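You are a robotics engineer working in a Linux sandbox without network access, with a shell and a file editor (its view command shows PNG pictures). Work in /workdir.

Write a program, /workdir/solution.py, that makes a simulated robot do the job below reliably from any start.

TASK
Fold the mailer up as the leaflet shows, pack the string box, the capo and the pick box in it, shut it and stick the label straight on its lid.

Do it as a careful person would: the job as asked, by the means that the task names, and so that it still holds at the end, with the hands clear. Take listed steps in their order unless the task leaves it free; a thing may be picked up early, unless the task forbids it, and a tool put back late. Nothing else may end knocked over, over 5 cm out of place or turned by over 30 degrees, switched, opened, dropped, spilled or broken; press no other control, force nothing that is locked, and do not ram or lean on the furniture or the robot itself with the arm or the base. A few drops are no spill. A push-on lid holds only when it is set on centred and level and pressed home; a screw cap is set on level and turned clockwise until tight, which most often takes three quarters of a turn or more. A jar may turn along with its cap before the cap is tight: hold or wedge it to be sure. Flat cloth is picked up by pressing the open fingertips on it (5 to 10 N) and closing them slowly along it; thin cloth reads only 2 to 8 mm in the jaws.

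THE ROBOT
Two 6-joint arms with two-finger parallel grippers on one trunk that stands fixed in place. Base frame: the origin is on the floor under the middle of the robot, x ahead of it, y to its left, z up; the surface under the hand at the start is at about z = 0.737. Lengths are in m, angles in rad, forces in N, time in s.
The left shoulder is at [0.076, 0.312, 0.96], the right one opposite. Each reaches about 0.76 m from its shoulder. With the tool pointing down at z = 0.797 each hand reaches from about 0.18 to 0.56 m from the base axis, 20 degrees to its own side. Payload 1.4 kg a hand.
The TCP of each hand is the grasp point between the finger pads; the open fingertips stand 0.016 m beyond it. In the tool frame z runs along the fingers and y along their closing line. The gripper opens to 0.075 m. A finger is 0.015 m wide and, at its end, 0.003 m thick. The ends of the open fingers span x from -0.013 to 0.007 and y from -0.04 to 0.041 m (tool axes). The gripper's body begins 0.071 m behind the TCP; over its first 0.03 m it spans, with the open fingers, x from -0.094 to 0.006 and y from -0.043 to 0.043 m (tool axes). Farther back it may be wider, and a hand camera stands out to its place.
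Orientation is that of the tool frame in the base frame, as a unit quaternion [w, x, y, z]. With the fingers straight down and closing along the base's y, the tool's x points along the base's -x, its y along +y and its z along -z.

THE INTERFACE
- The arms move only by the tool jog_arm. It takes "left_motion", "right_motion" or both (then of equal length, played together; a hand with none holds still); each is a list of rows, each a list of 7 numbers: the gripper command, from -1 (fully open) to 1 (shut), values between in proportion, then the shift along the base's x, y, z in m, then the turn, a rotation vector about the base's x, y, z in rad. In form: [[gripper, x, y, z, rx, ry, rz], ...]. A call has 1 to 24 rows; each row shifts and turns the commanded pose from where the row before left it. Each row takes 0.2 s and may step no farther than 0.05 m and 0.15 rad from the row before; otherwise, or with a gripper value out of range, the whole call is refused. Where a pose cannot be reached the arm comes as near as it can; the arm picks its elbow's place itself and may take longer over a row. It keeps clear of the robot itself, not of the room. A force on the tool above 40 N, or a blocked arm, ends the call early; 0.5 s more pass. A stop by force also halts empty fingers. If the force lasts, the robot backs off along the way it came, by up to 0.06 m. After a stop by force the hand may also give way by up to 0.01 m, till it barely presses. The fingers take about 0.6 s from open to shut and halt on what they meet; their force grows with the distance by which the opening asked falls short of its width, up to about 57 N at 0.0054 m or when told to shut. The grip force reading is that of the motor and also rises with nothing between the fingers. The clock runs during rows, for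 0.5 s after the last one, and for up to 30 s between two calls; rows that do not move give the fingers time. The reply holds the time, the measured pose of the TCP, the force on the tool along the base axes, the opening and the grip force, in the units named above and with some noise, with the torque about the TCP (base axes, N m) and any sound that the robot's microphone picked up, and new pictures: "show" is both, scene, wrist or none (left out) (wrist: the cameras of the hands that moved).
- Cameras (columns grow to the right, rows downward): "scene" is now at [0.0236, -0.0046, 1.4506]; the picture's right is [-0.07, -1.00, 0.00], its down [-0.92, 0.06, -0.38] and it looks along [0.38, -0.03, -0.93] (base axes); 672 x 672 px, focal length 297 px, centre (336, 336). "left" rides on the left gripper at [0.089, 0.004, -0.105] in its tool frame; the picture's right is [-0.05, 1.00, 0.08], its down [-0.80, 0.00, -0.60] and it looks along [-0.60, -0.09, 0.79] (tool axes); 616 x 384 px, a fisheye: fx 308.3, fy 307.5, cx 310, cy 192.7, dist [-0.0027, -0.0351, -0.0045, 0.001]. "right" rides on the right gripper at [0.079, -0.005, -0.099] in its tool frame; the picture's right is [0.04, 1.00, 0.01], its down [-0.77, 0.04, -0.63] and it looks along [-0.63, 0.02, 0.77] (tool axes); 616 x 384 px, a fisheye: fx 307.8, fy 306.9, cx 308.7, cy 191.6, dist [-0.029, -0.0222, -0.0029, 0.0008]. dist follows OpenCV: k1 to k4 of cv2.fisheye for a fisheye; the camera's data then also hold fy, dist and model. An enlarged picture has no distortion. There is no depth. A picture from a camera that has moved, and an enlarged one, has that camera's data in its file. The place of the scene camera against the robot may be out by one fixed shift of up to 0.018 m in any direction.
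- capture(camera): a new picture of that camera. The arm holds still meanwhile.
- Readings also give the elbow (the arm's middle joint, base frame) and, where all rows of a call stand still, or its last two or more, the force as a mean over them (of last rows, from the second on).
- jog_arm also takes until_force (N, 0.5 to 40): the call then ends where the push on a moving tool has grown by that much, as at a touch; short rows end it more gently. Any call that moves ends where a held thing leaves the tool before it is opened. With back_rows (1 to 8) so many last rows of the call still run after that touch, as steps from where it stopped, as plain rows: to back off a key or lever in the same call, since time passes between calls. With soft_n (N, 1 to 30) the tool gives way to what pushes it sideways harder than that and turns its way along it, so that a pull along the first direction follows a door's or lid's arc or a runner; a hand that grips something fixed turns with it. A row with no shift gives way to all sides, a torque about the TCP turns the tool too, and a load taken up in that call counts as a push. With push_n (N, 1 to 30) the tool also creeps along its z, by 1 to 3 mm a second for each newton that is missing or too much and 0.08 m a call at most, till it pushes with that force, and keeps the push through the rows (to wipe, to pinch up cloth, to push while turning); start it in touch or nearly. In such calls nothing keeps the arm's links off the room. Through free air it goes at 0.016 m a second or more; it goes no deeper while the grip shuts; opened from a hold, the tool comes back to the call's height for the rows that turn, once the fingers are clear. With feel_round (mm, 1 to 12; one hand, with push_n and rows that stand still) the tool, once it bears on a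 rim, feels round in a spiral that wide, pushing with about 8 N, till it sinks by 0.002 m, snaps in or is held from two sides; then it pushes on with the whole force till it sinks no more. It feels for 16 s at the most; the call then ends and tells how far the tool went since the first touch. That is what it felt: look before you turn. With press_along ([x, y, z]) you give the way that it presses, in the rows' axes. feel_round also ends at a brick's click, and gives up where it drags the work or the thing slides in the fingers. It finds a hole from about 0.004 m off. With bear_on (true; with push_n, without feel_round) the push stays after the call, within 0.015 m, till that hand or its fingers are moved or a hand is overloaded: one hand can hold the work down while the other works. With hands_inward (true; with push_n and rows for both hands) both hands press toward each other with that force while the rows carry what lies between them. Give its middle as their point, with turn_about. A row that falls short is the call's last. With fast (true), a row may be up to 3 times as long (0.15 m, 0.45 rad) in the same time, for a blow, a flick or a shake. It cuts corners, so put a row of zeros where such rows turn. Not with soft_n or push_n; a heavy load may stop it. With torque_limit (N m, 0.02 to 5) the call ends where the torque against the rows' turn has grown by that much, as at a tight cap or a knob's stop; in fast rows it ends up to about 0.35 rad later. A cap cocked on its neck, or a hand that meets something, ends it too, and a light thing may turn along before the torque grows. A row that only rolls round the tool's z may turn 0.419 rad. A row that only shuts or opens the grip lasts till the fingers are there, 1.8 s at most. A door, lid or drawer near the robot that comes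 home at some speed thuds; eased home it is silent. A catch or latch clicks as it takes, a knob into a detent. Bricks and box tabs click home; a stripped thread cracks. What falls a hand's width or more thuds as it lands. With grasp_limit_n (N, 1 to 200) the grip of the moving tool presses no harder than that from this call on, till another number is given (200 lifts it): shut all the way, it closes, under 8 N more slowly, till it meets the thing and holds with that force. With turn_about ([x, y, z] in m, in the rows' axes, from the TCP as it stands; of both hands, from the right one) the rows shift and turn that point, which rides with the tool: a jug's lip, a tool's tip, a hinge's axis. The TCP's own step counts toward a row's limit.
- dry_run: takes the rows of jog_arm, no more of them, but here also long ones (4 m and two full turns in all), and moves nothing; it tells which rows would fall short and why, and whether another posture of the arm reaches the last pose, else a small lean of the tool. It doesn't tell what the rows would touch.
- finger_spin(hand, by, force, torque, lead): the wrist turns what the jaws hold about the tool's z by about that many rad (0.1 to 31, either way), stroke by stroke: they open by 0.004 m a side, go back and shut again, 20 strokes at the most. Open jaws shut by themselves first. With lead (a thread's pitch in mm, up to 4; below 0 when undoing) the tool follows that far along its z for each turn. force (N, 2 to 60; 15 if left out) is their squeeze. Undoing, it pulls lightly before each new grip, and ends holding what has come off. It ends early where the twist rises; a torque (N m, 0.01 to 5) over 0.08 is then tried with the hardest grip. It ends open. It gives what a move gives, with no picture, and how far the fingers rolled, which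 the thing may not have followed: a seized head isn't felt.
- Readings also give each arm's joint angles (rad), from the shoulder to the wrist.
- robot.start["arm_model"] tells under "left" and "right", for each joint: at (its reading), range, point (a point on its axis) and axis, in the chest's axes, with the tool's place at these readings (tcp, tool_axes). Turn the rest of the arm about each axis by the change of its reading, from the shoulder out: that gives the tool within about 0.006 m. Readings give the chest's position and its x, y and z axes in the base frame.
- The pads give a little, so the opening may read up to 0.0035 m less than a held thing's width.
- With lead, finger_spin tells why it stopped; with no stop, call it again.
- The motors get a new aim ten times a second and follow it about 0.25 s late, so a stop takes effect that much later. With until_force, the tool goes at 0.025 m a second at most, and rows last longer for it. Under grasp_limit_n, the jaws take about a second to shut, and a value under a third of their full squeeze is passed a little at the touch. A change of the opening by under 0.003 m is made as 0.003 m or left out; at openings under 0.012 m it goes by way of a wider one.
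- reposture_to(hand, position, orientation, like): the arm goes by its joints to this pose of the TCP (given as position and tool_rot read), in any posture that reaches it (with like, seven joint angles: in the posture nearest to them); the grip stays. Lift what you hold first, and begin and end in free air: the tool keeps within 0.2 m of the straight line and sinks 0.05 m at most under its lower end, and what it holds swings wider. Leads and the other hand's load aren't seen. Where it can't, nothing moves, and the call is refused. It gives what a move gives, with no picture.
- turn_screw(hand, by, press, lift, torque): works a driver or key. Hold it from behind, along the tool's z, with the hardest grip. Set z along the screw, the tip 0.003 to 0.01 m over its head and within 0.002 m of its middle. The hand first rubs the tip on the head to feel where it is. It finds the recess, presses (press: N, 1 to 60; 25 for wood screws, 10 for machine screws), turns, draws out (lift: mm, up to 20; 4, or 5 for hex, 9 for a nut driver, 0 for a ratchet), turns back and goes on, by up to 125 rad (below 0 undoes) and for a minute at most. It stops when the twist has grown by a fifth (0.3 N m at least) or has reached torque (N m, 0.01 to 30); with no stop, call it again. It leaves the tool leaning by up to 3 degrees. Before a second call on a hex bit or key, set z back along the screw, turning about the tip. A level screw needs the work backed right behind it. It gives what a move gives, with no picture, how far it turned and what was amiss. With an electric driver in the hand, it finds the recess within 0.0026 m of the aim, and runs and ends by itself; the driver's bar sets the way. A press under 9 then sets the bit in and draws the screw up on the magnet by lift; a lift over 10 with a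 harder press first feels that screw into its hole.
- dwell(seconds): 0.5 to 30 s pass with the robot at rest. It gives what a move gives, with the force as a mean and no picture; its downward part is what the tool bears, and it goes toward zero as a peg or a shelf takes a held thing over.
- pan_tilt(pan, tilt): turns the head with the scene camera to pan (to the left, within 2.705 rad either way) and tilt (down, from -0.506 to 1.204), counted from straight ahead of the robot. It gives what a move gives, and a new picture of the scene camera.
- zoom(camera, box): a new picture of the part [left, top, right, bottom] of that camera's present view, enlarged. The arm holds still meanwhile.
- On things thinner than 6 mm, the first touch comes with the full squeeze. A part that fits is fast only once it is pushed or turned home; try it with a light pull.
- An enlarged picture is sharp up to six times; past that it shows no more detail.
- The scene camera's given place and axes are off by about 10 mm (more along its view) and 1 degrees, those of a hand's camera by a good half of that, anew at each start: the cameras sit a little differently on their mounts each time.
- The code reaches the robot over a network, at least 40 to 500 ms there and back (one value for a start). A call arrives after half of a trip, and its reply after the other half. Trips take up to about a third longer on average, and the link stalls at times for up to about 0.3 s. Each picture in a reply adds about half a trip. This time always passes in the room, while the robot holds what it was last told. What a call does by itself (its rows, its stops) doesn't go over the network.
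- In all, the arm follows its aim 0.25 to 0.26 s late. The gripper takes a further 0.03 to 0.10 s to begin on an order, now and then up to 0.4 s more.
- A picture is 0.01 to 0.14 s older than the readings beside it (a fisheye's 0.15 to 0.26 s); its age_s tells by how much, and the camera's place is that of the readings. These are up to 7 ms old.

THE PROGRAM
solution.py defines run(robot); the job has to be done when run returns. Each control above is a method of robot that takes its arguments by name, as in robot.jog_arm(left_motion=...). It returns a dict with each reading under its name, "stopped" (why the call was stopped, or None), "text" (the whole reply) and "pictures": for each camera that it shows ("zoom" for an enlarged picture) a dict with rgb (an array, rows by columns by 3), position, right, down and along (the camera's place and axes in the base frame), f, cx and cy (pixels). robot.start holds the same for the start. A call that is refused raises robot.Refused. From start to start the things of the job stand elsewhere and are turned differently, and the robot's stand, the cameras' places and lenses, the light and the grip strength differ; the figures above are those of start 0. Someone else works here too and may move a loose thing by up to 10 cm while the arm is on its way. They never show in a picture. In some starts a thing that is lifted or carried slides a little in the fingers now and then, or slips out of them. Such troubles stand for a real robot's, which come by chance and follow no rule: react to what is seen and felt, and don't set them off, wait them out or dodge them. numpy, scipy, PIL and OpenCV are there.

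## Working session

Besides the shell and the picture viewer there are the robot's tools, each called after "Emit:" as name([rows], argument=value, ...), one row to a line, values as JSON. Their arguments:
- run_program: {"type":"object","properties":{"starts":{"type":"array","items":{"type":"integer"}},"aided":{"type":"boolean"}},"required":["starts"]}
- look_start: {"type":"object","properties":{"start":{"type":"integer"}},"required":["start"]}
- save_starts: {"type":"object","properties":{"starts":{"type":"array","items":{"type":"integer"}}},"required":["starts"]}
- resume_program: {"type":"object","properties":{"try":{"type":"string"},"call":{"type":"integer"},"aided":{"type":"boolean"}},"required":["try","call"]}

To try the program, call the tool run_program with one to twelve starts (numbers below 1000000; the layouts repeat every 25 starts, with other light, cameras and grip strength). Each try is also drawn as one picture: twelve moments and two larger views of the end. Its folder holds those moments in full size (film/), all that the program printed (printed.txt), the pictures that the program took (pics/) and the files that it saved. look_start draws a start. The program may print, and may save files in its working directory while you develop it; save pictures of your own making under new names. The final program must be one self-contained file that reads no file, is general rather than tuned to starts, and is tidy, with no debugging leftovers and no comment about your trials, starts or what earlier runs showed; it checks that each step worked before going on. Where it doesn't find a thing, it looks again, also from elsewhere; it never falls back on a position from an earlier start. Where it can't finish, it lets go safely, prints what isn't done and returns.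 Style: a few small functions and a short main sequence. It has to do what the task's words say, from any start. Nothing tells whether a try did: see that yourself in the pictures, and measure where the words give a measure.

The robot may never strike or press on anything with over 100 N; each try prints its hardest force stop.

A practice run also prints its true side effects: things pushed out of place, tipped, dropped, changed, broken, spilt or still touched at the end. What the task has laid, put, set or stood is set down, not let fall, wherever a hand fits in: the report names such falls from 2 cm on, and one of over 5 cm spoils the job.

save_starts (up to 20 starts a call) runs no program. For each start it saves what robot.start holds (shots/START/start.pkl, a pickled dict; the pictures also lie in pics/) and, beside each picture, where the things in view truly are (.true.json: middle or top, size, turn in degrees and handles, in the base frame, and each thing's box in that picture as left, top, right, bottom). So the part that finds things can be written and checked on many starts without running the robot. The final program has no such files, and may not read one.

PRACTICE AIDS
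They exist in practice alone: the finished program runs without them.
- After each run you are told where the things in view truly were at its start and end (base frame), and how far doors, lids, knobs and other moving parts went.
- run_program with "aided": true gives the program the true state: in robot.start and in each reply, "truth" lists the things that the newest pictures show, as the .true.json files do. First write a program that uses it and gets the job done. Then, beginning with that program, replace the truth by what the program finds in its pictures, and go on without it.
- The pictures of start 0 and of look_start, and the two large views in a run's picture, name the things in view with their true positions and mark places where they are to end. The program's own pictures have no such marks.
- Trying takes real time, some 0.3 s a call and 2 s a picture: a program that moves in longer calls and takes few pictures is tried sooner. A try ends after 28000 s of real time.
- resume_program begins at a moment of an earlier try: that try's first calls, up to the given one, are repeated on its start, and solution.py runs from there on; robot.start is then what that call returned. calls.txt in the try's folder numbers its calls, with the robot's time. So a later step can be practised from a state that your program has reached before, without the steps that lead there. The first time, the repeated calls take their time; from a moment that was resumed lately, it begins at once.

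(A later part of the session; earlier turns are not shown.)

```bash
cd /workdir && cp -r src old/src_130 && python3 dev/sum.py 130
```

```text
== 130_start126 ok t=1924 real 3346 cpu 410 MB 389 | moves 16 | squaring mailer up×2 packing×3 shutting lid×4 sticking label on×3
    532 slip; 710 slip; 858 sticking label on: lid has come up; 934 sticking label on: lid has come up
== 130_start127 ok t=1706 real 3082 cpu 397 MB 306 | moves 11 | squaring mailer up×2 right side×3 packing×3
    466 right side : fingers close on nothing; 704 slip; 705 slip; 725 wingL=89~69
== 130_start129 ok t=1648 real 2788 cpu 295 MB 313 | moves 11 | packing×3
    433 slip; 731 slip; 784 cost134; 793 cost136
== 130_start130 FAILED lifting the back wall: Trouble('raising the back wall does not work') t=558 rea | moves 14 | squaring mailer up×4 back×8
    105 squaring mailer up: an arm was held up on its wa; 113 squaring mailer up: an arm was held up on its wa; 137 back : an arm was held up on its way; 146 back : an arm was held up on its way
== 130_start133 ok t=1792 real 2953 cpu 317 MB 341 | moves 17 | squaring mailer up×2 packing×4
    643 slip; 712 slip; 717 packing: fingers are empty
== 130_start136 FAILED packing the string box, the capo and the pick box: Trouble('the string box is n | moves 3 | 
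    405 STOP; 499 slip; 504 packing: fingers are empty
== 130_start140 ok t=1532 real 2503 cpu 234 MB 311 | moves 6 | packing×3
== 130_start141 ok t=1503 real 2517 cpu 237 MB 309 | moves 6 | back×5 squaring mailer up×2 packing×3 sticking label on×2
    711 slip; 756 sticking label on: lid has come up
== 130_start142 ok t=1987 real 3380 cpu 421 MB 340 | moves 16 | squaring mailer up×2 front×3 packing×3
    592 STOP; 696 innerR=99~-0,topR=80~1; 854 slip
== 130_start144 ok t=1702 real 2928 cpu 293 MB 498 | moves 17 | front×3 squaring mailer up×2 packing×3
    536 innerL=92~-15,topL=88~41; 818 slip
== 130_start147 ok t=1911 real 3366 cpu 416 MB 424 | moves 14 | left side×3 packing×3
    452 left side : fingers close on nothing; 514 slip; 517 STOP
== 130_start149 ok t=1684 real 2626 cpu 204 MB 407 | moves 9 | squaring mailer up×2 packing×3
    196 err [-4  0  1]; 448 STOP; 549 err [-4  0  1]; 678 slip; 714 err [-4  1  0]; 738 err [-4  1  1]
```

```bash
cd /workdir && ./tr 130_start130 | tail -70; wc src/*.py
```

```text
74 - squaring the mailer up 0
74 MOVE to (0.440 0.040 -170) 
84 done F13/14 err [-2 -5 -2] 
88 MOVE to (0.455 0.025 -136) 
96 done F13/14 err [4 6 3] 
101 MOVE to (0.470 -0.020 -108) 
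105 squaring the mailer up: an arm was held up on its way
105 done F2/12 
110 - squaring the mailer up 1
110 MOVE to (0.470 -0.020 -108) 
113 squaring the mailer up: an arm was held up on its way
113 done F8/2 
117 - squaring the mailer up 2
117 MOVE to (0.470 -0.020 -108) 
121 squaring the mailer up: an arm was held up on its way
121 done F11/5 
126 - squaring the mailer up 3
126 MOVE to (0.470 -0.020 -108) 
129 squaring the mailer up: an arm was held up on its way
129 done F18/1 
133 - back wall 0
133 here inf -> goal (0.43 -0.02 -74) dislike 1
133 MOVE to (0.445 -0.020 -108) 
137 no room
137 back wall: an arm was held up on its way
137 done F9/2 
142 - back wall 1
142 here inf -> goal (0.41 -0.02 -66) dislike 3
142 MOVE to (0.440 -0.020 -107) 
146 no room
146 back wall: an arm was held up on its way
146 done F10/2 
151 - back wall 2
151 here inf -> goal (0.41 -0.02 -66) dislike 3
151 MOVE to (0.440 -0.020 -107) 
154 no room
154 back wall: an arm was held up on its way
154 done F15/3 
158 - back wall 3
158 here inf -> goal (0.41 -0.02 -66) dislike 3
158 MOVE to (0.440 -0.020 -107) 
161 no room
161 back wall: an arm was held up on its way
161 done F11/2 
165 - back wall 4
165 here inf -> goal (0.41 -0.02 -66) dislike 3
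165 MOVE to (0.440 -0.020 -107) 
169 no room
169 back wall: an arm was held up on its way
169 done F11/3 
174 - back wall 5
174 here inf -> goal (0.41 -0.02 -66) dislike 3
174 MOVE to (0.440 -0.020 -107) 
177 no room
177 back wall: an arm was held up on its way
177 done F15/2 
181 - back wall 6
181 here inf -> goal (0.43 -0.02 -74) dislike 1
181 MOVE to (0.445 -0.020 -108) 
185 no room
185 back wall: an arm was held up on its way
185 done F15/3 
190 - back wall 7
190 here inf -> goal (0.43 -0.02 -74) dislike 1
190 MOVE to (0.445 -0.020 -108) 
193 no room
193 back wall: an arm was held up on its way
193 done F13/2 
197 ERROR FAILED lifting the back wall: Trouble('back wall does not work') [('raise_wall', 1740), ('persist', 1538)]
197 END FAILED lifting the back wall: Trouble('back wall does not work') t=558 real 781 cpu 200 MB 399
    74    327   2184 src/a_geo.py
    85    652   4528 src/b_model.py
   161   1191   8418 src/c_arm.py
   389   2872  22070 src/d_world.py
   296   1937  16178 src/e_rig.py
   207   1547  11826 src/f_find.py
   315   2087  15482 src/g_hold.py
   200   1461  11022 src/h_walls.py
   161   1127   9316 src/i_sides.py
   110    739   5656 src/j_pack.py
   149   1031   7828 src/k_lid.py
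    80    405   3710 src/l_label.py
    44    225   1992 src/m_main.py
  2271  15601 120210 total
```

```bash
cd /workdir && cat src/c_arm.py src/e_rig.py
```

```text
# ---------------------------------------------------------------- arms and cameras

JOINTS = [0, 1, 3, 4, 5, 6]
TIP = A([-0.002, 0.0, 0.016])          # between the fingertips, from the TCP in tool axes
STIFFNESS = A([70, 70, 70, 11, 11, 11])    # of the joints, N m per rad
SAG = rad([0, 0.05, 0.08, 0.55, 0.5, 0])   # how far the joints give, per N m
# Balls that cover a hand: x, y, z from the fingertips and radius (mm). The first two are the fingertips.
FINGER_BALLS = [(x, s * y, z, r) for x, y, z, r in (
    (0, 1, -4, 4), (1, 3, -17, 5), (-13, 3, -18, 5), (-1, 6, -34, 8), (-17, 6, -34, 7), (-31, 6, -36, 7),
    (-5, 10, -57, 12), (-28, 10, -57, 12), (-51, 10, -59, 12)) for s in (1, -1)]
HAND_BALLS = A(FINGER_BALLS + [(x, y, -94, 22) for x in (-11, -42, -73) for y in (-27, 27)] + [
    (-42, 0, -135, 34), (-42, 0, -180, 34), (91, 0, -130, 26), (40, 0, -138, 10)]) / 1000
BALL_SPREAD = np.sign(HAND_BALLS[:, 1]) * np.r_[np.full(len(FINGER_BALLS), 0.5), np.full(10, 0.22)]
RADII = np.r_[HAND_BALLS[:, 3], np.full(9, 0.038), 0.045, 0.045]
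LEEWAY = np.minimum(RADII + 0.003, 0.022)      # the room that each ball should have


class Arm:
    """Kinematics of one arm, for one pose or many. Its poses are those of the point between the fingertips."""

    UPRIGHT = A([0, 0, 0, 0, np.pi / 2, 0])

    def __init__(self, start, hand):
        m, chest = start["arm_model"][hand], A(start["chest position"])
        self.at, self.range = A(m["at"])[JOINTS], A(m["range"])[JOINTS]
        self.points, self.axes = A(m["point"])[JOINTS] + chest, unit(A(m["axis"])[JOINTS])
        self.R = Rotation.from_matrix(A(m["tool_axes"]).T).as_matrix()
        self.p = A(m["tcp"]) + chest + self.R @ TIP
        self.p, self.R, self.points, self.axes = self.forward(self.UPRIGHT)
        self.at = self.UPRIGHT
        self.points[4, 0] -= 0.026      # to the middle of that joint's motor
        self.straight = -np.diff(np.arctan2(*np.diff(self.points[1:4, ::2].T)))[0]      # the elbow of the stretched arm
        self.range[1:3, 0] = -0.6, self.straight + 0.2

    def forward(self, q):
        """Tip, tool axes, and a point and the axis of every joint."""
        turns = rot(self.axes * (q - self.at)[..., None])
        R, t, points, axes = np.eye(3) + 0 * turns[..., 0, :, :], np.zeros(3), [], []
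        for j, (c, a) in enumerate(zip(self.points, self.axes)):
            points.append(R @ c + t)
            axes.append(R @ a)
            R = R @ turns[..., j, :, :]
            t = points[-1] - R @ c
        return R @ self.p + t, R @ self.R, np.stack(points, -2), np.stack(axes, -2)

    def inverse(self, p, R):
        """Joint angles for a pose, whether or not the joints can turn that far."""
        base, shoulder, elbow, pitch = self.points[:4]
        centre = A([*self.points[5, :2], self.points[4, 2]])
        x, y, z = np.moveaxis(p - R @ (self.p - centre) - base, -1, 0)
        swing = np.arctan2(y, x)
        M = rot(-swing[..., None] * UP) @ R
        dip = np.arctan2(M[..., 0, 2], M[..., 2, 2]) % (2 * np.pi)
        upper, fore, wrist, foot = (complex(d[2], d[0]) for d in (elbow - shoulder, pitch - elbow, centre - pitch, shoulder - base))
        span = z + 1j * np.hypot(x, y) - foot - wrist * np.exp(1j * dip)
        cosine = (np.abs(span) ** 2 - abs(upper) ** 2 - abs(fore) ** 2) / (2 * abs(upper * fore))
        bend = self.straight + np.arccos(np.clip(cosine, -1, 1)) - 3 * np.clip(cosine - 1, 0, 0.3)
        lift = np.angle(span / (upper + fore * np.exp(1j * bend)))
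        turns = [swing, lift, bend, dip - lift - bend, -np.arcsin(np.clip(M[..., 1, 2], -1, 1)), np.arctan2(M[..., 1, 0], M[..., 1, 1])]
        return self.UPRIGHT + np.stack(turns, -1) * np.sign(self.axes.sum(1))

    def slack(self, q):
        """How far the joints are from the ends of their ranges."""
        return np.minimum(q - self.range[:, 0], self.range[:, 1] - q).min(-1)

    def balls(self, q, gap):
        """Centres of the balls that cover the hand and the arm."""
        p, R, points, _ = self.forward(q)
        hand = HAND_BALLS[:, :3] + np.multiply.outer(gap, BALL_SPREAD)[..., None] * [0, 1, 0]
        links = [np.linspace(points[..., j, :], points[..., j + 1, :], n, axis=-2)[..., 1:, :] for j, n in ((1, 5), (2, 7))]
        return np.concatenate([p[..., None, :] + hand @ np.swapaxes(R, -1, -2), *links, points[..., 4:5, :]], -2)

    def give(self, q, force):
        """How much farther the joints must be sent for the fingertips to press with this force."""
        p, _, points, axes = self.forward(q)
        return (np.cross(axes, p[..., None, :] - points) * force[..., None, :]).sum(-1) / STIFFNESS

    def sag(self, q):
        """How far the arm's own weight bends each joint."""
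        p, R, points, axes = self.forward(q)
        centres = np.r_[(points[1:5] + points[2:6]) / 2, [p + R @ [-0.04, 0, -0.115]]]
        weights = np.outer([1.47, 0.98, 0.46, 0.4, 0.75], -9.81 * UP)
        return SAG * [axes[j] @ np.cross(centres - points[j], weights)[max(j - 1, 0):].sum(0) for j in range(6)]


def distance_apart(way, others):
    """The least distance between one arm's balls along a way and the other arm's along each of several ways.
    Ways of equal length are gone together, otherwise the shorter one first."""
    use, m, n = np.r_[0, 1, 12, 13, 16:len(RADII)], len(way), others.shape[1]
    steps = np.arange(m if m == n else m + n - 1)
    a = way[..., use, :].astype(np.float32)[np.clip(steps - (n - 1) * (n < m), 0, m - 1)]
    b = others[..., use, :].astype(np.float32)[:, np.clip(steps - (m - 1) * (m < n), 0, n - 1)]
    square = (b ** 2).sum(-1)[..., None] + (a ** 2).sum(-1)[..., None, :] - b @ (2 * a.swapaxes(-1, -2))
    radii = np.r_[RADII[use][:-1], 0.03].astype(np.float32)
    needed = np.add.outer(radii, radii)
    needed[-1, -8:-4] = needed[-8:-4, -1] = 0.1        # between a wrist's motor and the other elbow
    return (np.sqrt(np.abs(square)) - needed).min((1, 2, 3, 4))


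BROWN = np.float32([1, 0, -1])


class Camera:
    """A picture with its lens and its place."""

    def __init__(self, picture):
        self.rgb = picture["rgb"]
        self.p = A(picture["position"], float)
        self.R = Rotation.from_matrix(A([picture[k] for k in ("right", "down", "along")]).T).as_matrix()
        self.f = A([picture["f"], picture.get("fy", picture["f"])])
        self.centre = A([picture["cx"], picture["cy"]]) - 0.5
        self.lens = [*picture["dist"][::-1], 1] if picture.get("dist") is not None else None

    def project(self, X):
        d = (X - self.p) @ self.R
        if self.lens is None:
            return self.centre + self.f * d[..., :2] / np.maximum(d[..., 2:], 1e-3)
        r = np.linalg.norm(d[..., :2], axis=-1, keepdims=True) + 1e-12
        angle = np.minimum(np.arctan2(r, d[..., 2:]), 1.4)
        return self.centre + self.f * d[..., :2] / r * angle * np.polyval(self.lens, angle ** 2)

    def ray(self, uv):
        xy = (A(uv, float) - self.centre) / self.f
        if self.lens is None:
            return unit(np.concatenate([xy, np.ones_like(xy[..., :1])], -1)) @ self.R.T
        angle = r = np.linalg.norm(xy, axis=-1, keepdims=True) + 1e-12
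        for _ in range(8):
            angle = r / np.polyval(self.lens, angle ** 2)
        return np.concatenate([xy / r * np.sin(angle), np.cos(angle)], -1) @ self.R.T

    def sees(self, uv, border=4):
        inside = ((uv > border) & (uv < A(self.rgb.shape[1::-1]) - 1 - border)).all(-1)
        return inside if self.lens is None else inside & (np.linalg.norm((uv - self.centre) / self.f, axis=-1) < 0.93)


def sample(image, uv):
    return map_coordinates(image, [uv[..., 1], uv[..., 0]], order=1, mode="nearest")


def tinge(rgb):
    """A picture's colours without their brightness."""
    light = np.log(cv2.GaussianBlur(rgb.astype(np.float32), (0, 0), 0.7) + 8)
    return light - light.mean(2, keepdims=True)


def brownness(rgb):
    return tinge(rgb) @ BROWN


def whiteness(rgb):
    return np.log(cv2.GaussianBlur(rgb.astype(np.float32), (0, 0), 0.5).min(2) + 8)


def flutes(rgb):
    """The small dark spots that the card's flutes show on its cut faces."""
    light = np.log(cv2.GaussianBlur(rgb.astype(np.float32).mean(2), (0, 0), 0.7) + 8)
    return cv2.GaussianBlur(cv2.morphologyEx(light, cv2.MORPH_BLACKHAT, disc(7)), (0, 0), 1.5)


def disc(width):
    return cv2.getStructuringElement(cv2.MORPH_ELLIPSE, (int(width) | 1,) * 2)
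# ---------------------------------------------------------------- moving

OPEN = 0.075


class Pose(NamedTuple):
    """A waypoint: the point between the fingertips, the tool's axes, the opening and the force to press with."""
    p: np.ndarray
    R: np.ndarray
    gap: float = 0.0
    force: np.ndarray = np.zeros(3)

    def toward(self, other, share):
        return Pose(self.p + (other.p - self.p) * share, rot(rotvec(other.R @ self.R.T) * share) @ self.R,
                    other.gap, self.force + (other.force - self.force) * share)

    def moved(self, by=0.0, **changes):
        return self._replace(p=self.p + by, **changes)

    def eased(self, by=0.0, **changes):
        """The pose without its force."""
        return self.moved(by, force=np.zeros(3), **changes)

    def back(self, distance, **changes):
        """The pose drawn back along the fingers."""
        return self.eased(-distance * self.R[:, 2], **changes)

    def carried(self, R, t):
        return Pose(R @ self.p + t, R @ self.R, self.gap, R @ self.force)


class Way(list):
    """Waypoints in named stretches."""

    def __init__(self, **stretches):
        super().__init__(pose for stretch in stretches.values() for pose in stretch)
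        vars(self).update(stretches)

    def carried(self, R, t):
        return Way(**{name: [pose.carried(R, t) for pose in stretch] for name, stretch in vars(self).items()})


class Block(NamedTuple):
    middle: np.ndarray
    axes: np.ndarray
    half: np.ndarray

    def distance(self, points):
        beyond = np.abs((points - self.middle) @ self.axes) - self.half
        return np.linalg.norm(np.maximum(beyond, 0), axis=-1) + np.minimum(beyond.max(-1), 0)


class Rig:
    """The robot, moved by true fingertip poses."""

    sounds, adrift = "", False

    def __init__(self, robot):
        self.robot, self.now = robot, dict(robot.start)
        self.arms = {h: Arm(self.now, h) for h in HANDS}
        self.world = World(self.arms)
        self.sent = {h: read_pose(self.now, h) for h in HANDS}      # the command, as the readings would give it
        self.goal = {h: Pose(*self.sent[h], OPEN) for h in HANDS}   # where the fingertips are meant to be
        self.obstacles = {"robot": Block((TRUNK_TOP[1] - 0.035) * UP, np.eye(3), TRUNK_TOP[1] * LEVEL + [0.03, 0, 0.035])}
        self.table = Block(np.zeros(3), np.eye(3), A([2, 2, 2]))    # the space over the table, until its edge is seen
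        self.trim = {h: np.zeros(3) for h in HANDS}                 # what is added to make up for friction
        self.exits = {}                                             # the ways by which hands let go of what they hold
        self.snags = {h: [] for h in HANDS}                         # postures in which an arm was stopped
        self.doubts = []                                            # places where a thing was not seen past the arms

    def call(self, control, **arguments):
        self.now.update(getattr(self.robot, control)(**arguments))
        self.sounds += "".join(re.findall(r"heard:.*", self.now["text"]))
        return self.now

    def heard(self, sound):
        return sound in self.sounds

    def gap(self, hand):
        return self.now[hand + "_finger_gap"]

    def joints(self, hand):
        return A(self.now[hand + "_joint angles"])[JOINTS]

    def pose(self, hand):
        self.world.reset(self.world.PLAY[hand], 0, 0)
        return self.world.true_pose(hand, self.joints(hand), *read_pose(self.now, hand))

    def miss(self, hand):
        return self.goal[hand].p - self.pose(hand)[0]

    def command_for(self, hand, pose):
        """The command that brings the fingertips to a true pose and makes them press as wanted."""
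        arm, q = self.arms[hand], self.world.joints_for(hand, pose.p, pose.R, pose.force)
        q -= arm.sag(q)
        beyond = q - np.clip(q, arm.range[:, 0] + 0.01, arm.range[:, 1] - 0.01)
        if (np.abs(beyond) > [0.04, 0.04, 0.5, 0.06, 0.06, 0.15]).any():
            raise Trouble(f"the {hand} hand cannot reach {np.round(pose.p, 3).tolist()}")
        return arm.forward(q - beyond + [0, beyond[2] / 2, 0, beyond[2] / 2, 0, 0])[:2]

    def interpolate(self, ways, step, turn, last):
        """Cut the hands' ways into steps that they take together."""
        steps = {h: [] for h in ways}
        for k in range(max(map(len, ways.values()))):
            to = {h: way[min(k, len(way) - 1)] for h, way in ways.items()}
            n = max(max((np.linalg.norm(to[h].p - last[h].p) + 0.002 * np.linalg.norm(to[h].force - last[h].force)) / step,
                        np.linalg.norm(rotvec(to[h].R @ last[h].R.T)) / turn, k == 0 or to[h].gap != last[h].gap) for h in ways)
            for h in ways:
                steps[h] += [last[h].toward(to[h], s) for s in np.linspace(0, 1, int(np.ceil(n - 1e-3)) + 1)[1:]]
            last = to
        return steps

    def rows(self, hand, poses):
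        """The rows that take a hand's command through these poses."""
        rows = []
        for pose, (p1, R1) in [(pose, self.command_for(hand, pose.moved(self.trim[hand]))) for pose in poses]:
            p0, R0 = self.sent[hand]
            shift, spin = p1 - R1 @ TIP - (p0 - R0 @ TIP), rotvec(R1 @ R0.T)
            shift, spin = shift / max(1, np.linalg.norm(shift) / 0.0499), spin / max(1, np.linalg.norm(spin) / 0.1499)
            self.sent[hand], self.goal[hand] = (p0 - R0 @ TIP + shift + rot(spin) @ R0 @ TIP, rot(spin) @ R0), pose
            rows.append([float(n) for n in (1 - 2 * pose.gap / OPEN, *shift, *spin)])
        return rows

    def move(self, ways, step=0.035, turn=0.13, wait=0, **options):
        """Take the hands along their waypoints. A stop takes both hands' commands back to where they are."""
        steps = {h: way + way[-1:] * wait for h, way in self.interpolate(ways, step, turn, self.goal).items()}
        while any(steps.values()):
            self.call("jog_arm", **{h + "_motion": self.rows(h, way[:24]) for h, way in steps.items()}, **options)
            done, stopped = 24, self.now["stopped"]
            if stopped or "out of reach" in self.now["text"]:
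                meant, self.adrift = dict(self.goal), True
                for h in HANDS:
                    if stopped or h + " hand out of reach" in self.now["text"]:
                        self.sent[h], self.goal[h] = read_pose(self.now, h), Pose(*self.pose(h), meant[h].gap)
                        self.trim[h] = np.zeros(3)
                slip = re.search(r"row (\d+).*left the tool", stopped or "")
                if not slip:
                    raise self.snag(ways)
                done = int(slip[1])
                self.move({h: [steps[h][done - 1] if h in steps else meant[h]] for h in HANDS}, step=0.015)
            steps = {h: way[done:] for h, way in steps.items()}

    def snag(self, hands):
        for hand in hands:
            self.snags[hand].append(self.joints(hand))
        return Trouble("an arm was held up on its way")

    def push(self, hand, way, **options):
        """Move a hand that pushes the card, while the hand that holds the card down pushes back."""
        hold = self.goal[OTHER[hand]]
        self.move({hand: way, OTHER[hand]: [hold.moved(force=hold.force * UP - 0.8 * pose.force * LEVEL) for pose in way]}, **options)

    def settle(self, *hands, within=0.0015, most=0.008):
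        """Make up for the joints' friction; a hand that presses down keeps its height."""
        for _ in range(4):
            miss = {h: self.miss(h) * (LEVEL if self.goal[h].force.any() else 1) for h in hands}
            miss = {h: m for h, m in miss.items() if np.linalg.norm(m) > within}
            if not miss:
                return
            for h in miss:
                self.trim[h] = np.clip(self.trim[h] + miss[h], -most, most)
            self.move({h: [self.goal[h]] for h in miss})

    def track(self, hand, way, stride=0.014, most=0.03):
        """Push card along waypoints, making up for what the hand stays behind, while the other hand holds against it."""
        other, path = OTHER[hand], self.interpolate({hand: way}, stride / 8, 0.035, self.goal)[hand]
        places, (p0, R0) = A([pose.p for pose in path]), self.pose(other)
        reached, stalls, drift = 0, 0, np.zeros(3)
        while reached < len(path) - 2 and stalls < 4:
            aim = min(reached + 8, len(path) - 1)
            self.push(hand, [path[aim].moved(drift)], step=stride / 1.5)
            p1, R1 = self.pose(other)
            drift = (p1 - p0 + np.cross(rotvec(R1 @ R0.T) * UP, places[aim] - p0) * (self.gap(other) > 0.001)) * LEVEL
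            trim = self.trim[hand] + 0.8 * self.miss(hand)
            self.trim[hand] = trim / max(1, np.linalg.norm(trim) / most)
            misses = np.linalg.norm(places[reached:aim + 1] + drift - self.pose(hand)[0], axis=1)
            gain = (misses - 1e-4 * np.arange(len(misses))).argmin()
            reached, stalls = reached + gain, 0 if gain else stalls + 1
        self.world.x[self.world.BOX][:3] += (self.pose(other)[0] - p0) * LEVEL

    def room(self, points):
        return np.min([block.distance(points) for block in self.obstacles.values()], 0)

    def rate(self, hand, options, card, tips=0.0):
        """Costs and ball centres of a hand's options (dislike, waypoints). Fingertips that are to touch nothing need that much room."""
        arm, first, radii = self.arms[hand], 0 if tips else 2, np.maximum(RADII, tips * (np.arange(len(RADII)) < 2))
        p, R, gap, force = (A([[pose[k] for pose in way] for _, way in options]) for k in range(4))
        q, sent = arm.inverse(p, R), self.world.joints_for(hand, p, R, force)
        slack, centres = np.minimum(arm.slack(q), arm.slack(sent)).min(1), arm.balls(q, gap)
        lowest = (R[:, :, 2] @ HAND_CORNERS.T + gap[..., None] * (R[:, :, 2] @ CORNER_SPREAD.T)).min(2) + p[..., 2]
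        support = np.where(force[..., 2] < -1, -self.table.distance(p), 1)
        swept = np.concatenate([centres, (centres[:, 1:] + centres[:, :-1]) / 2], 1)
        room = np.c_[2 * (lowest - self.at(0, 0, 4)[2]), (self.room(swept) - radii).min(2), support].min(1)
        cost, fit = np.full(len(options), np.inf), (slack > 0.01) & (room > -0.003)
        near = cKDTree(card).query(centres[fit, :, first:], distance_upper_bound=0.065 + tips)[0] - radii[first:]
        cost[fit] = (short(near, 0.001, 0.0015) + short(near, LEEWAY[first:], 0.007) + short(near, 0.04, 0.009) * (tips > 0)).max(2).sum(1)
        cost += A([o[0] for o in options]) + short(room, 0.02, 0.006) + short(slack, 0.2, 0.07)
        for snag in self.snags[hand]:
            cost += 15 * np.exp(-8 * ((q - snag) ** 2).sum(2).min(1))
        return cost, np.stack([centres, arm.balls(sent, gap)], 2)

    def weigh(self, plans, tips=0.0, least=np.inf):
        """The least cost of the hands' plans (options, card to keep clear of) together, and the ways that have it."""
        plans, rated, ways = {**plans, **{h: ([(0, [self.goal[h]])], None) for h in HANDS if h not in plans}}, [], None
        for hand, (options, card) in plans.items():
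            cost, balls = self.rate(hand, options, [-UP] if card is None else card, tips)
            rated.append((hand, np.zeros(1) if card is None else cost, balls))
            if rated[-1][1].min() >= least:
                return np.inf, None
        (one, cost1, balls1), (two, cost2, balls2) = sorted(rated, key=lambda r: len(r[1]))
        for i in np.argsort(cost1)[:30]:
            for rivals in np.array_split(np.argsort(cost2), 1 + len(cost2) // 100):
                rivals = rivals[cost1[i] + cost2[rivals] < least]
                if not len(rivals):
                    break
                apart = distance_apart(balls1[i], balls2[rivals])
                cost = np.where(apart > -0.003, cost1[i] + cost2[rivals] + short(apart, 0.04, 0.006), np.inf)
                if cost.min() < least:
                    least, ways = cost.min(), {one: plans[one][0][i][1], two: plans[two][0][rivals[cost.argmin()]][1]}
        return (least, ways) if ways else (np.inf, None)

    def best(self, plans, tips=0.0):
        ways = self.weigh(plans, tips)[1]
        if not ways:
            raise Trouble("the arms have no room for a move")
        return {h: ways[h] for h in plans}

    def travel(self, targets, tips=0.004):
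        """Take the hands to these poses through free air, with that much room for the fingertips and what they hold."""
        def ways(hand):
            arm, a, b = self.arms[hand], self.goal[hand], targets[hand]
            q0, q1 = arm.inverse(a.p, a.R), arm.inverse(b.p, b.R)
            line = np.clip(q0 + np.outer(np.interp(range(1, 27), (4, 23), (0, 1)), q1 - q0), *(arm.range + [0.06, -0.06]).T)
            for lift, aside, fold_in in product((0, 0.07, 0.15, 0.25, 0.4, 0.6), (0, 0.15, 0.35), (0, 0.5, 1)):
                detour = A([-aside, -lift * (1 + fold_in), lift * fold_in * 1.2, 0, 0, 0])
                q = np.clip(line + np.outer(np.interp(range(1, 27), (0, 6, 21, 27), (0, 1, 1, 0)), detour),
                            np.minimum(line, arm.range[:, 0] + 0.15), np.maximum(line, arm.range[:, 1] - 0.15))
                yield 4 * np.abs(detour).sum(), [*map(Pose, *arm.forward(q)[:2], [a.gap] * 12 + [b.gap] * 14), b]
        moving = [h for h in targets if not np.allclose(targets[h].p, self.goal[h].p)]
        if moving:
            self.trim.update({h: np.zeros(3) for h in moving})
            best = self.best({h: (list(ways(h)), self.world.card()) for h in moving}, tips)
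            self.move({h: way[2::3] for h, way in best.items()}, step=0.045, turn=0.145)

    def parked(self, hand, swing=0.9):
        """A pose out of the head's sight of the table, turned as near to this far outward as there is room."""
        options = [(3 * abs(angle - swing), [Pose(self.arms[hand].points[0] * LEVEL + turn @ [0.235, 0, 0.95], turn @ DOWN, OPEN)])
                   for angle in np.arange(-0.7, 1.3, 0.1) for turn in [rot(-UP * SIDE[hand] * angle)]]
        return options[self.rate(hand, options, [-UP])[0].argmin()][1][0]

    def park(self, swing=0.9):
        self.travel({h: self.parked(h, swing) for h in HANDS})
        self.realign()

    def realign(self):
        """A stop leaves the hands' commands off the readings; set them anew, in free air."""
        for hand in HANDS * self.adrift:
            (p, R), self.sent[hand] = self.sent[hand], read_pose(self.now, hand)
            with suppress(self.robot.Refused):
                self.call("reposture_to", hand=hand, position=(p - R @ TIP).tolist(), like=self.now[hand + "_joint angles"],
                          orientation=np.roll(Rotation.from_matrix(R).as_quat(), 1).tolist())
                self.sent[hand] = p, R
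        self.adrift = False

    def view(self, name):
        self.call("dwell", seconds=0.5)
        return self.world.aim(View(self.call("capture", camera=name)["pictures"][name], name, self.now, self.arms))

    def close_view(self, centre, half):
        """An enlarged picture of the scene around a point."""
        head = self.head
        head.p, head.R = head.told
        uv, size = head.project(centre), head.f[0] * half / ((centre - head.p) @ head.R[:, 2])
        corner = np.clip(uv - size, 0, A(head.rgb.shape[1::-1]) - 1 - 2 * size).astype(int)
        box = left, top, right, bottom = [int(n) for n in (*corner, *(corner + int(2 * size)))]
        view = View(self.call("zoom", camera="scene", box=box)["pictures"]["zoom"], "scene", self.now, self.arms)
        view.room, view.card = cv2.resize(head.room[top:bottom, left:right], view.rgb.shape[1::-1]), head.card
        return self.world.aim(view)

    def turn_head(self, pan, tilt):
        self.head = View(self.call("pan_tilt", pan=pan, tilt=tilt)["pictures"]["scene"], "scene", self.now, self.arms)
        return self.head

    # Places and ways in the mailer's frame (mm, degrees).

    def at(self, u, v, w=0):
        R, t = self.world.box()
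        return t + R @ A([u, v, w]) / 1000

    def way(self, u, v, w=0):
        return self.world.box()[0] @ unit([u, v, w])

    def local(self, p):
        R, t = self.world.box()
        return (p - t) @ R * 1000
```

```bash
cd /workdir && python3 dev/lg.py 130_start130 94 122 lr; sed -n 100,116p runs/130_start130/calls.txt | cut -c1-300
```

```text
94 take_hold  l[-84 -84 2] e[2 0 -2] F[0 0 0] g0 r[60 144 2] e[2 1 -3] F[-1 0 2] g0  box[-1 0 1 0 t0] 
95 take_hold  l[-83 -85 -1] e[1 2 3] F[0 -2 13] g0 r[61 143 1] e[2 1 2] F[-1 -1 13] g0  
96 move_maile  l[-22 -86 0] e[13 -4 2] F[-5 0 10] g0 r[-48 175 0] e[-27 -3 2] F[8 -1 11] g0  box[-4 28 1 28 t0] 
97 draw_back  l[-45 -126 37] e[-22 38 33] F[1 -1 -1] g15 r[40 153 0] e[-19 8 2] F[4 -3 11] g0  box[3 4 1 -2 t0] 
98 draw_back  l[-45 -126 37] e[-22 38 33] F[0 0 0] g15 r[43 151 55] e[-4 2 5] F[0 0 0] g15  box[-3 7 1 -1 t0] 
99 travel  l[-143 -502 179] e[-19 35 28] F[-1 0 0] g75 r[456 221 217] e[2 1 1] F[-1 2 0] g75  
100 travel  l[-120 -538 190] e[-21 35 28] F[0 -1 0] g75 r[486 191 216] e[0 1 2] F[0 -1 1] g75  
102 travel  l[-126 -134 128] e[-19 36 27] F[0 0 0] g0 r[90 136 155] e[-4 1 0] F[1 0 -1] g0  box[-1 1 1 -0 t0] 
103 travel  l[-66 -123 -1] e[-19 38 22] F[1 -1 1] g0 r[80 77 22] e[-1 0 -1] F[3 0 1] g0  
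105 take_hold  l[-66 -123 -1] e[-18 38 22] F[0 -1 0] g0 r[80 76 23] e[-1 0 -2] F[0 -1 0] g0  
106 let_go  l[-66 -122 -2] e[-19 37 2] F[0 -1 8] g0 r[79 76 3] e[0 0 -3] F[1 1 0] g0  
107 let_go  l[-66 -123 -1] e[-19 38 22] F[1 0 2] g0 r[83 75 18] e[-4 1 3] F[0 1 -1] g0  
108 travel  l[-149 -500 239] e[-18 36 26] F[1 0 0] g74 r[440 215 262] e[1 0 0] F[0 1 1] g74  
109 travel  l[-110 -548 193] e[-22 37 25] F[0 0 -1] g74 r[486 191 217] e[-1 1 1] F[-1 0 0] g74  
111 travel  l[-67 -122 -2] e[-17 36 22] F[0 -2 2] g0 r[123 -19 22] e[1 -1 -1] F[2 -1 1] g0  
113 take_hold  l[-68 -122 -1] e[-17 36 22] F[-1 0 5] g0 r[123 -19 22] e[1 0 -2] F[0 0 1] g0  
114 let_go  l[-68 -121 -2] e[-16 35 2] F[1 -3 11] g0 r[123 -20 2] e[1 0 -2] F[1 1 5] g0  
115 let_go  l[-67 -121 -1] e[-17 36 22] F[0 2 4] g0 r[127 -20 17] e[-3 0 4] F[0 0 -1] g0  
116 travel  l[-111 -547 192] e[-21 35 26] F[1 0 0] g75 r[485 192 218] e[1 0 0] F[0 1 0] g75  
118 travel  l[-139 -160 137] e[-19 36 21] F[1 -1 0] g0 r[118 60 210] e[-3 3 -3] F[1 0 -1] g0  
119 travel  l[-63 -120 1] e[-21 35 20] F[0 -1 1] g0 r[125 -19 21] e[-1 -1 0] F[1 0 0] g0  
121 take_hold  l[-64 -121 1] e[-21 35 20] F[0 0 0] g0 r[124 -19 21] e[0 -1 0] F[0 0 -1] g0  
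122 let_go  l[-65 -120 -1] e[-20 35 1] F[5 -6 16] g0 r[124 -19 2] e[0 0 -2] F[-1 0 1] g0  
100 194.3 s jog_arm
101 194.5 s zoom
102 207.6 s jog_arm
103 209.3 s jog_arm
104 209.5 s zoom
105 210.7 s jog_arm
106 211.8 s jog_arm
107 213.2 s jog_arm
108 219.0 s jog_arm
109 220.7 s jog_arm
110 220.9 s zoom
111 233.0 s jog_arm
112 233.2 s zoom
113 234.4 s jog_arm
114 235.6 s jog_arm
115 236.9 s jog_arm
116 241.9 s jog_arm
```

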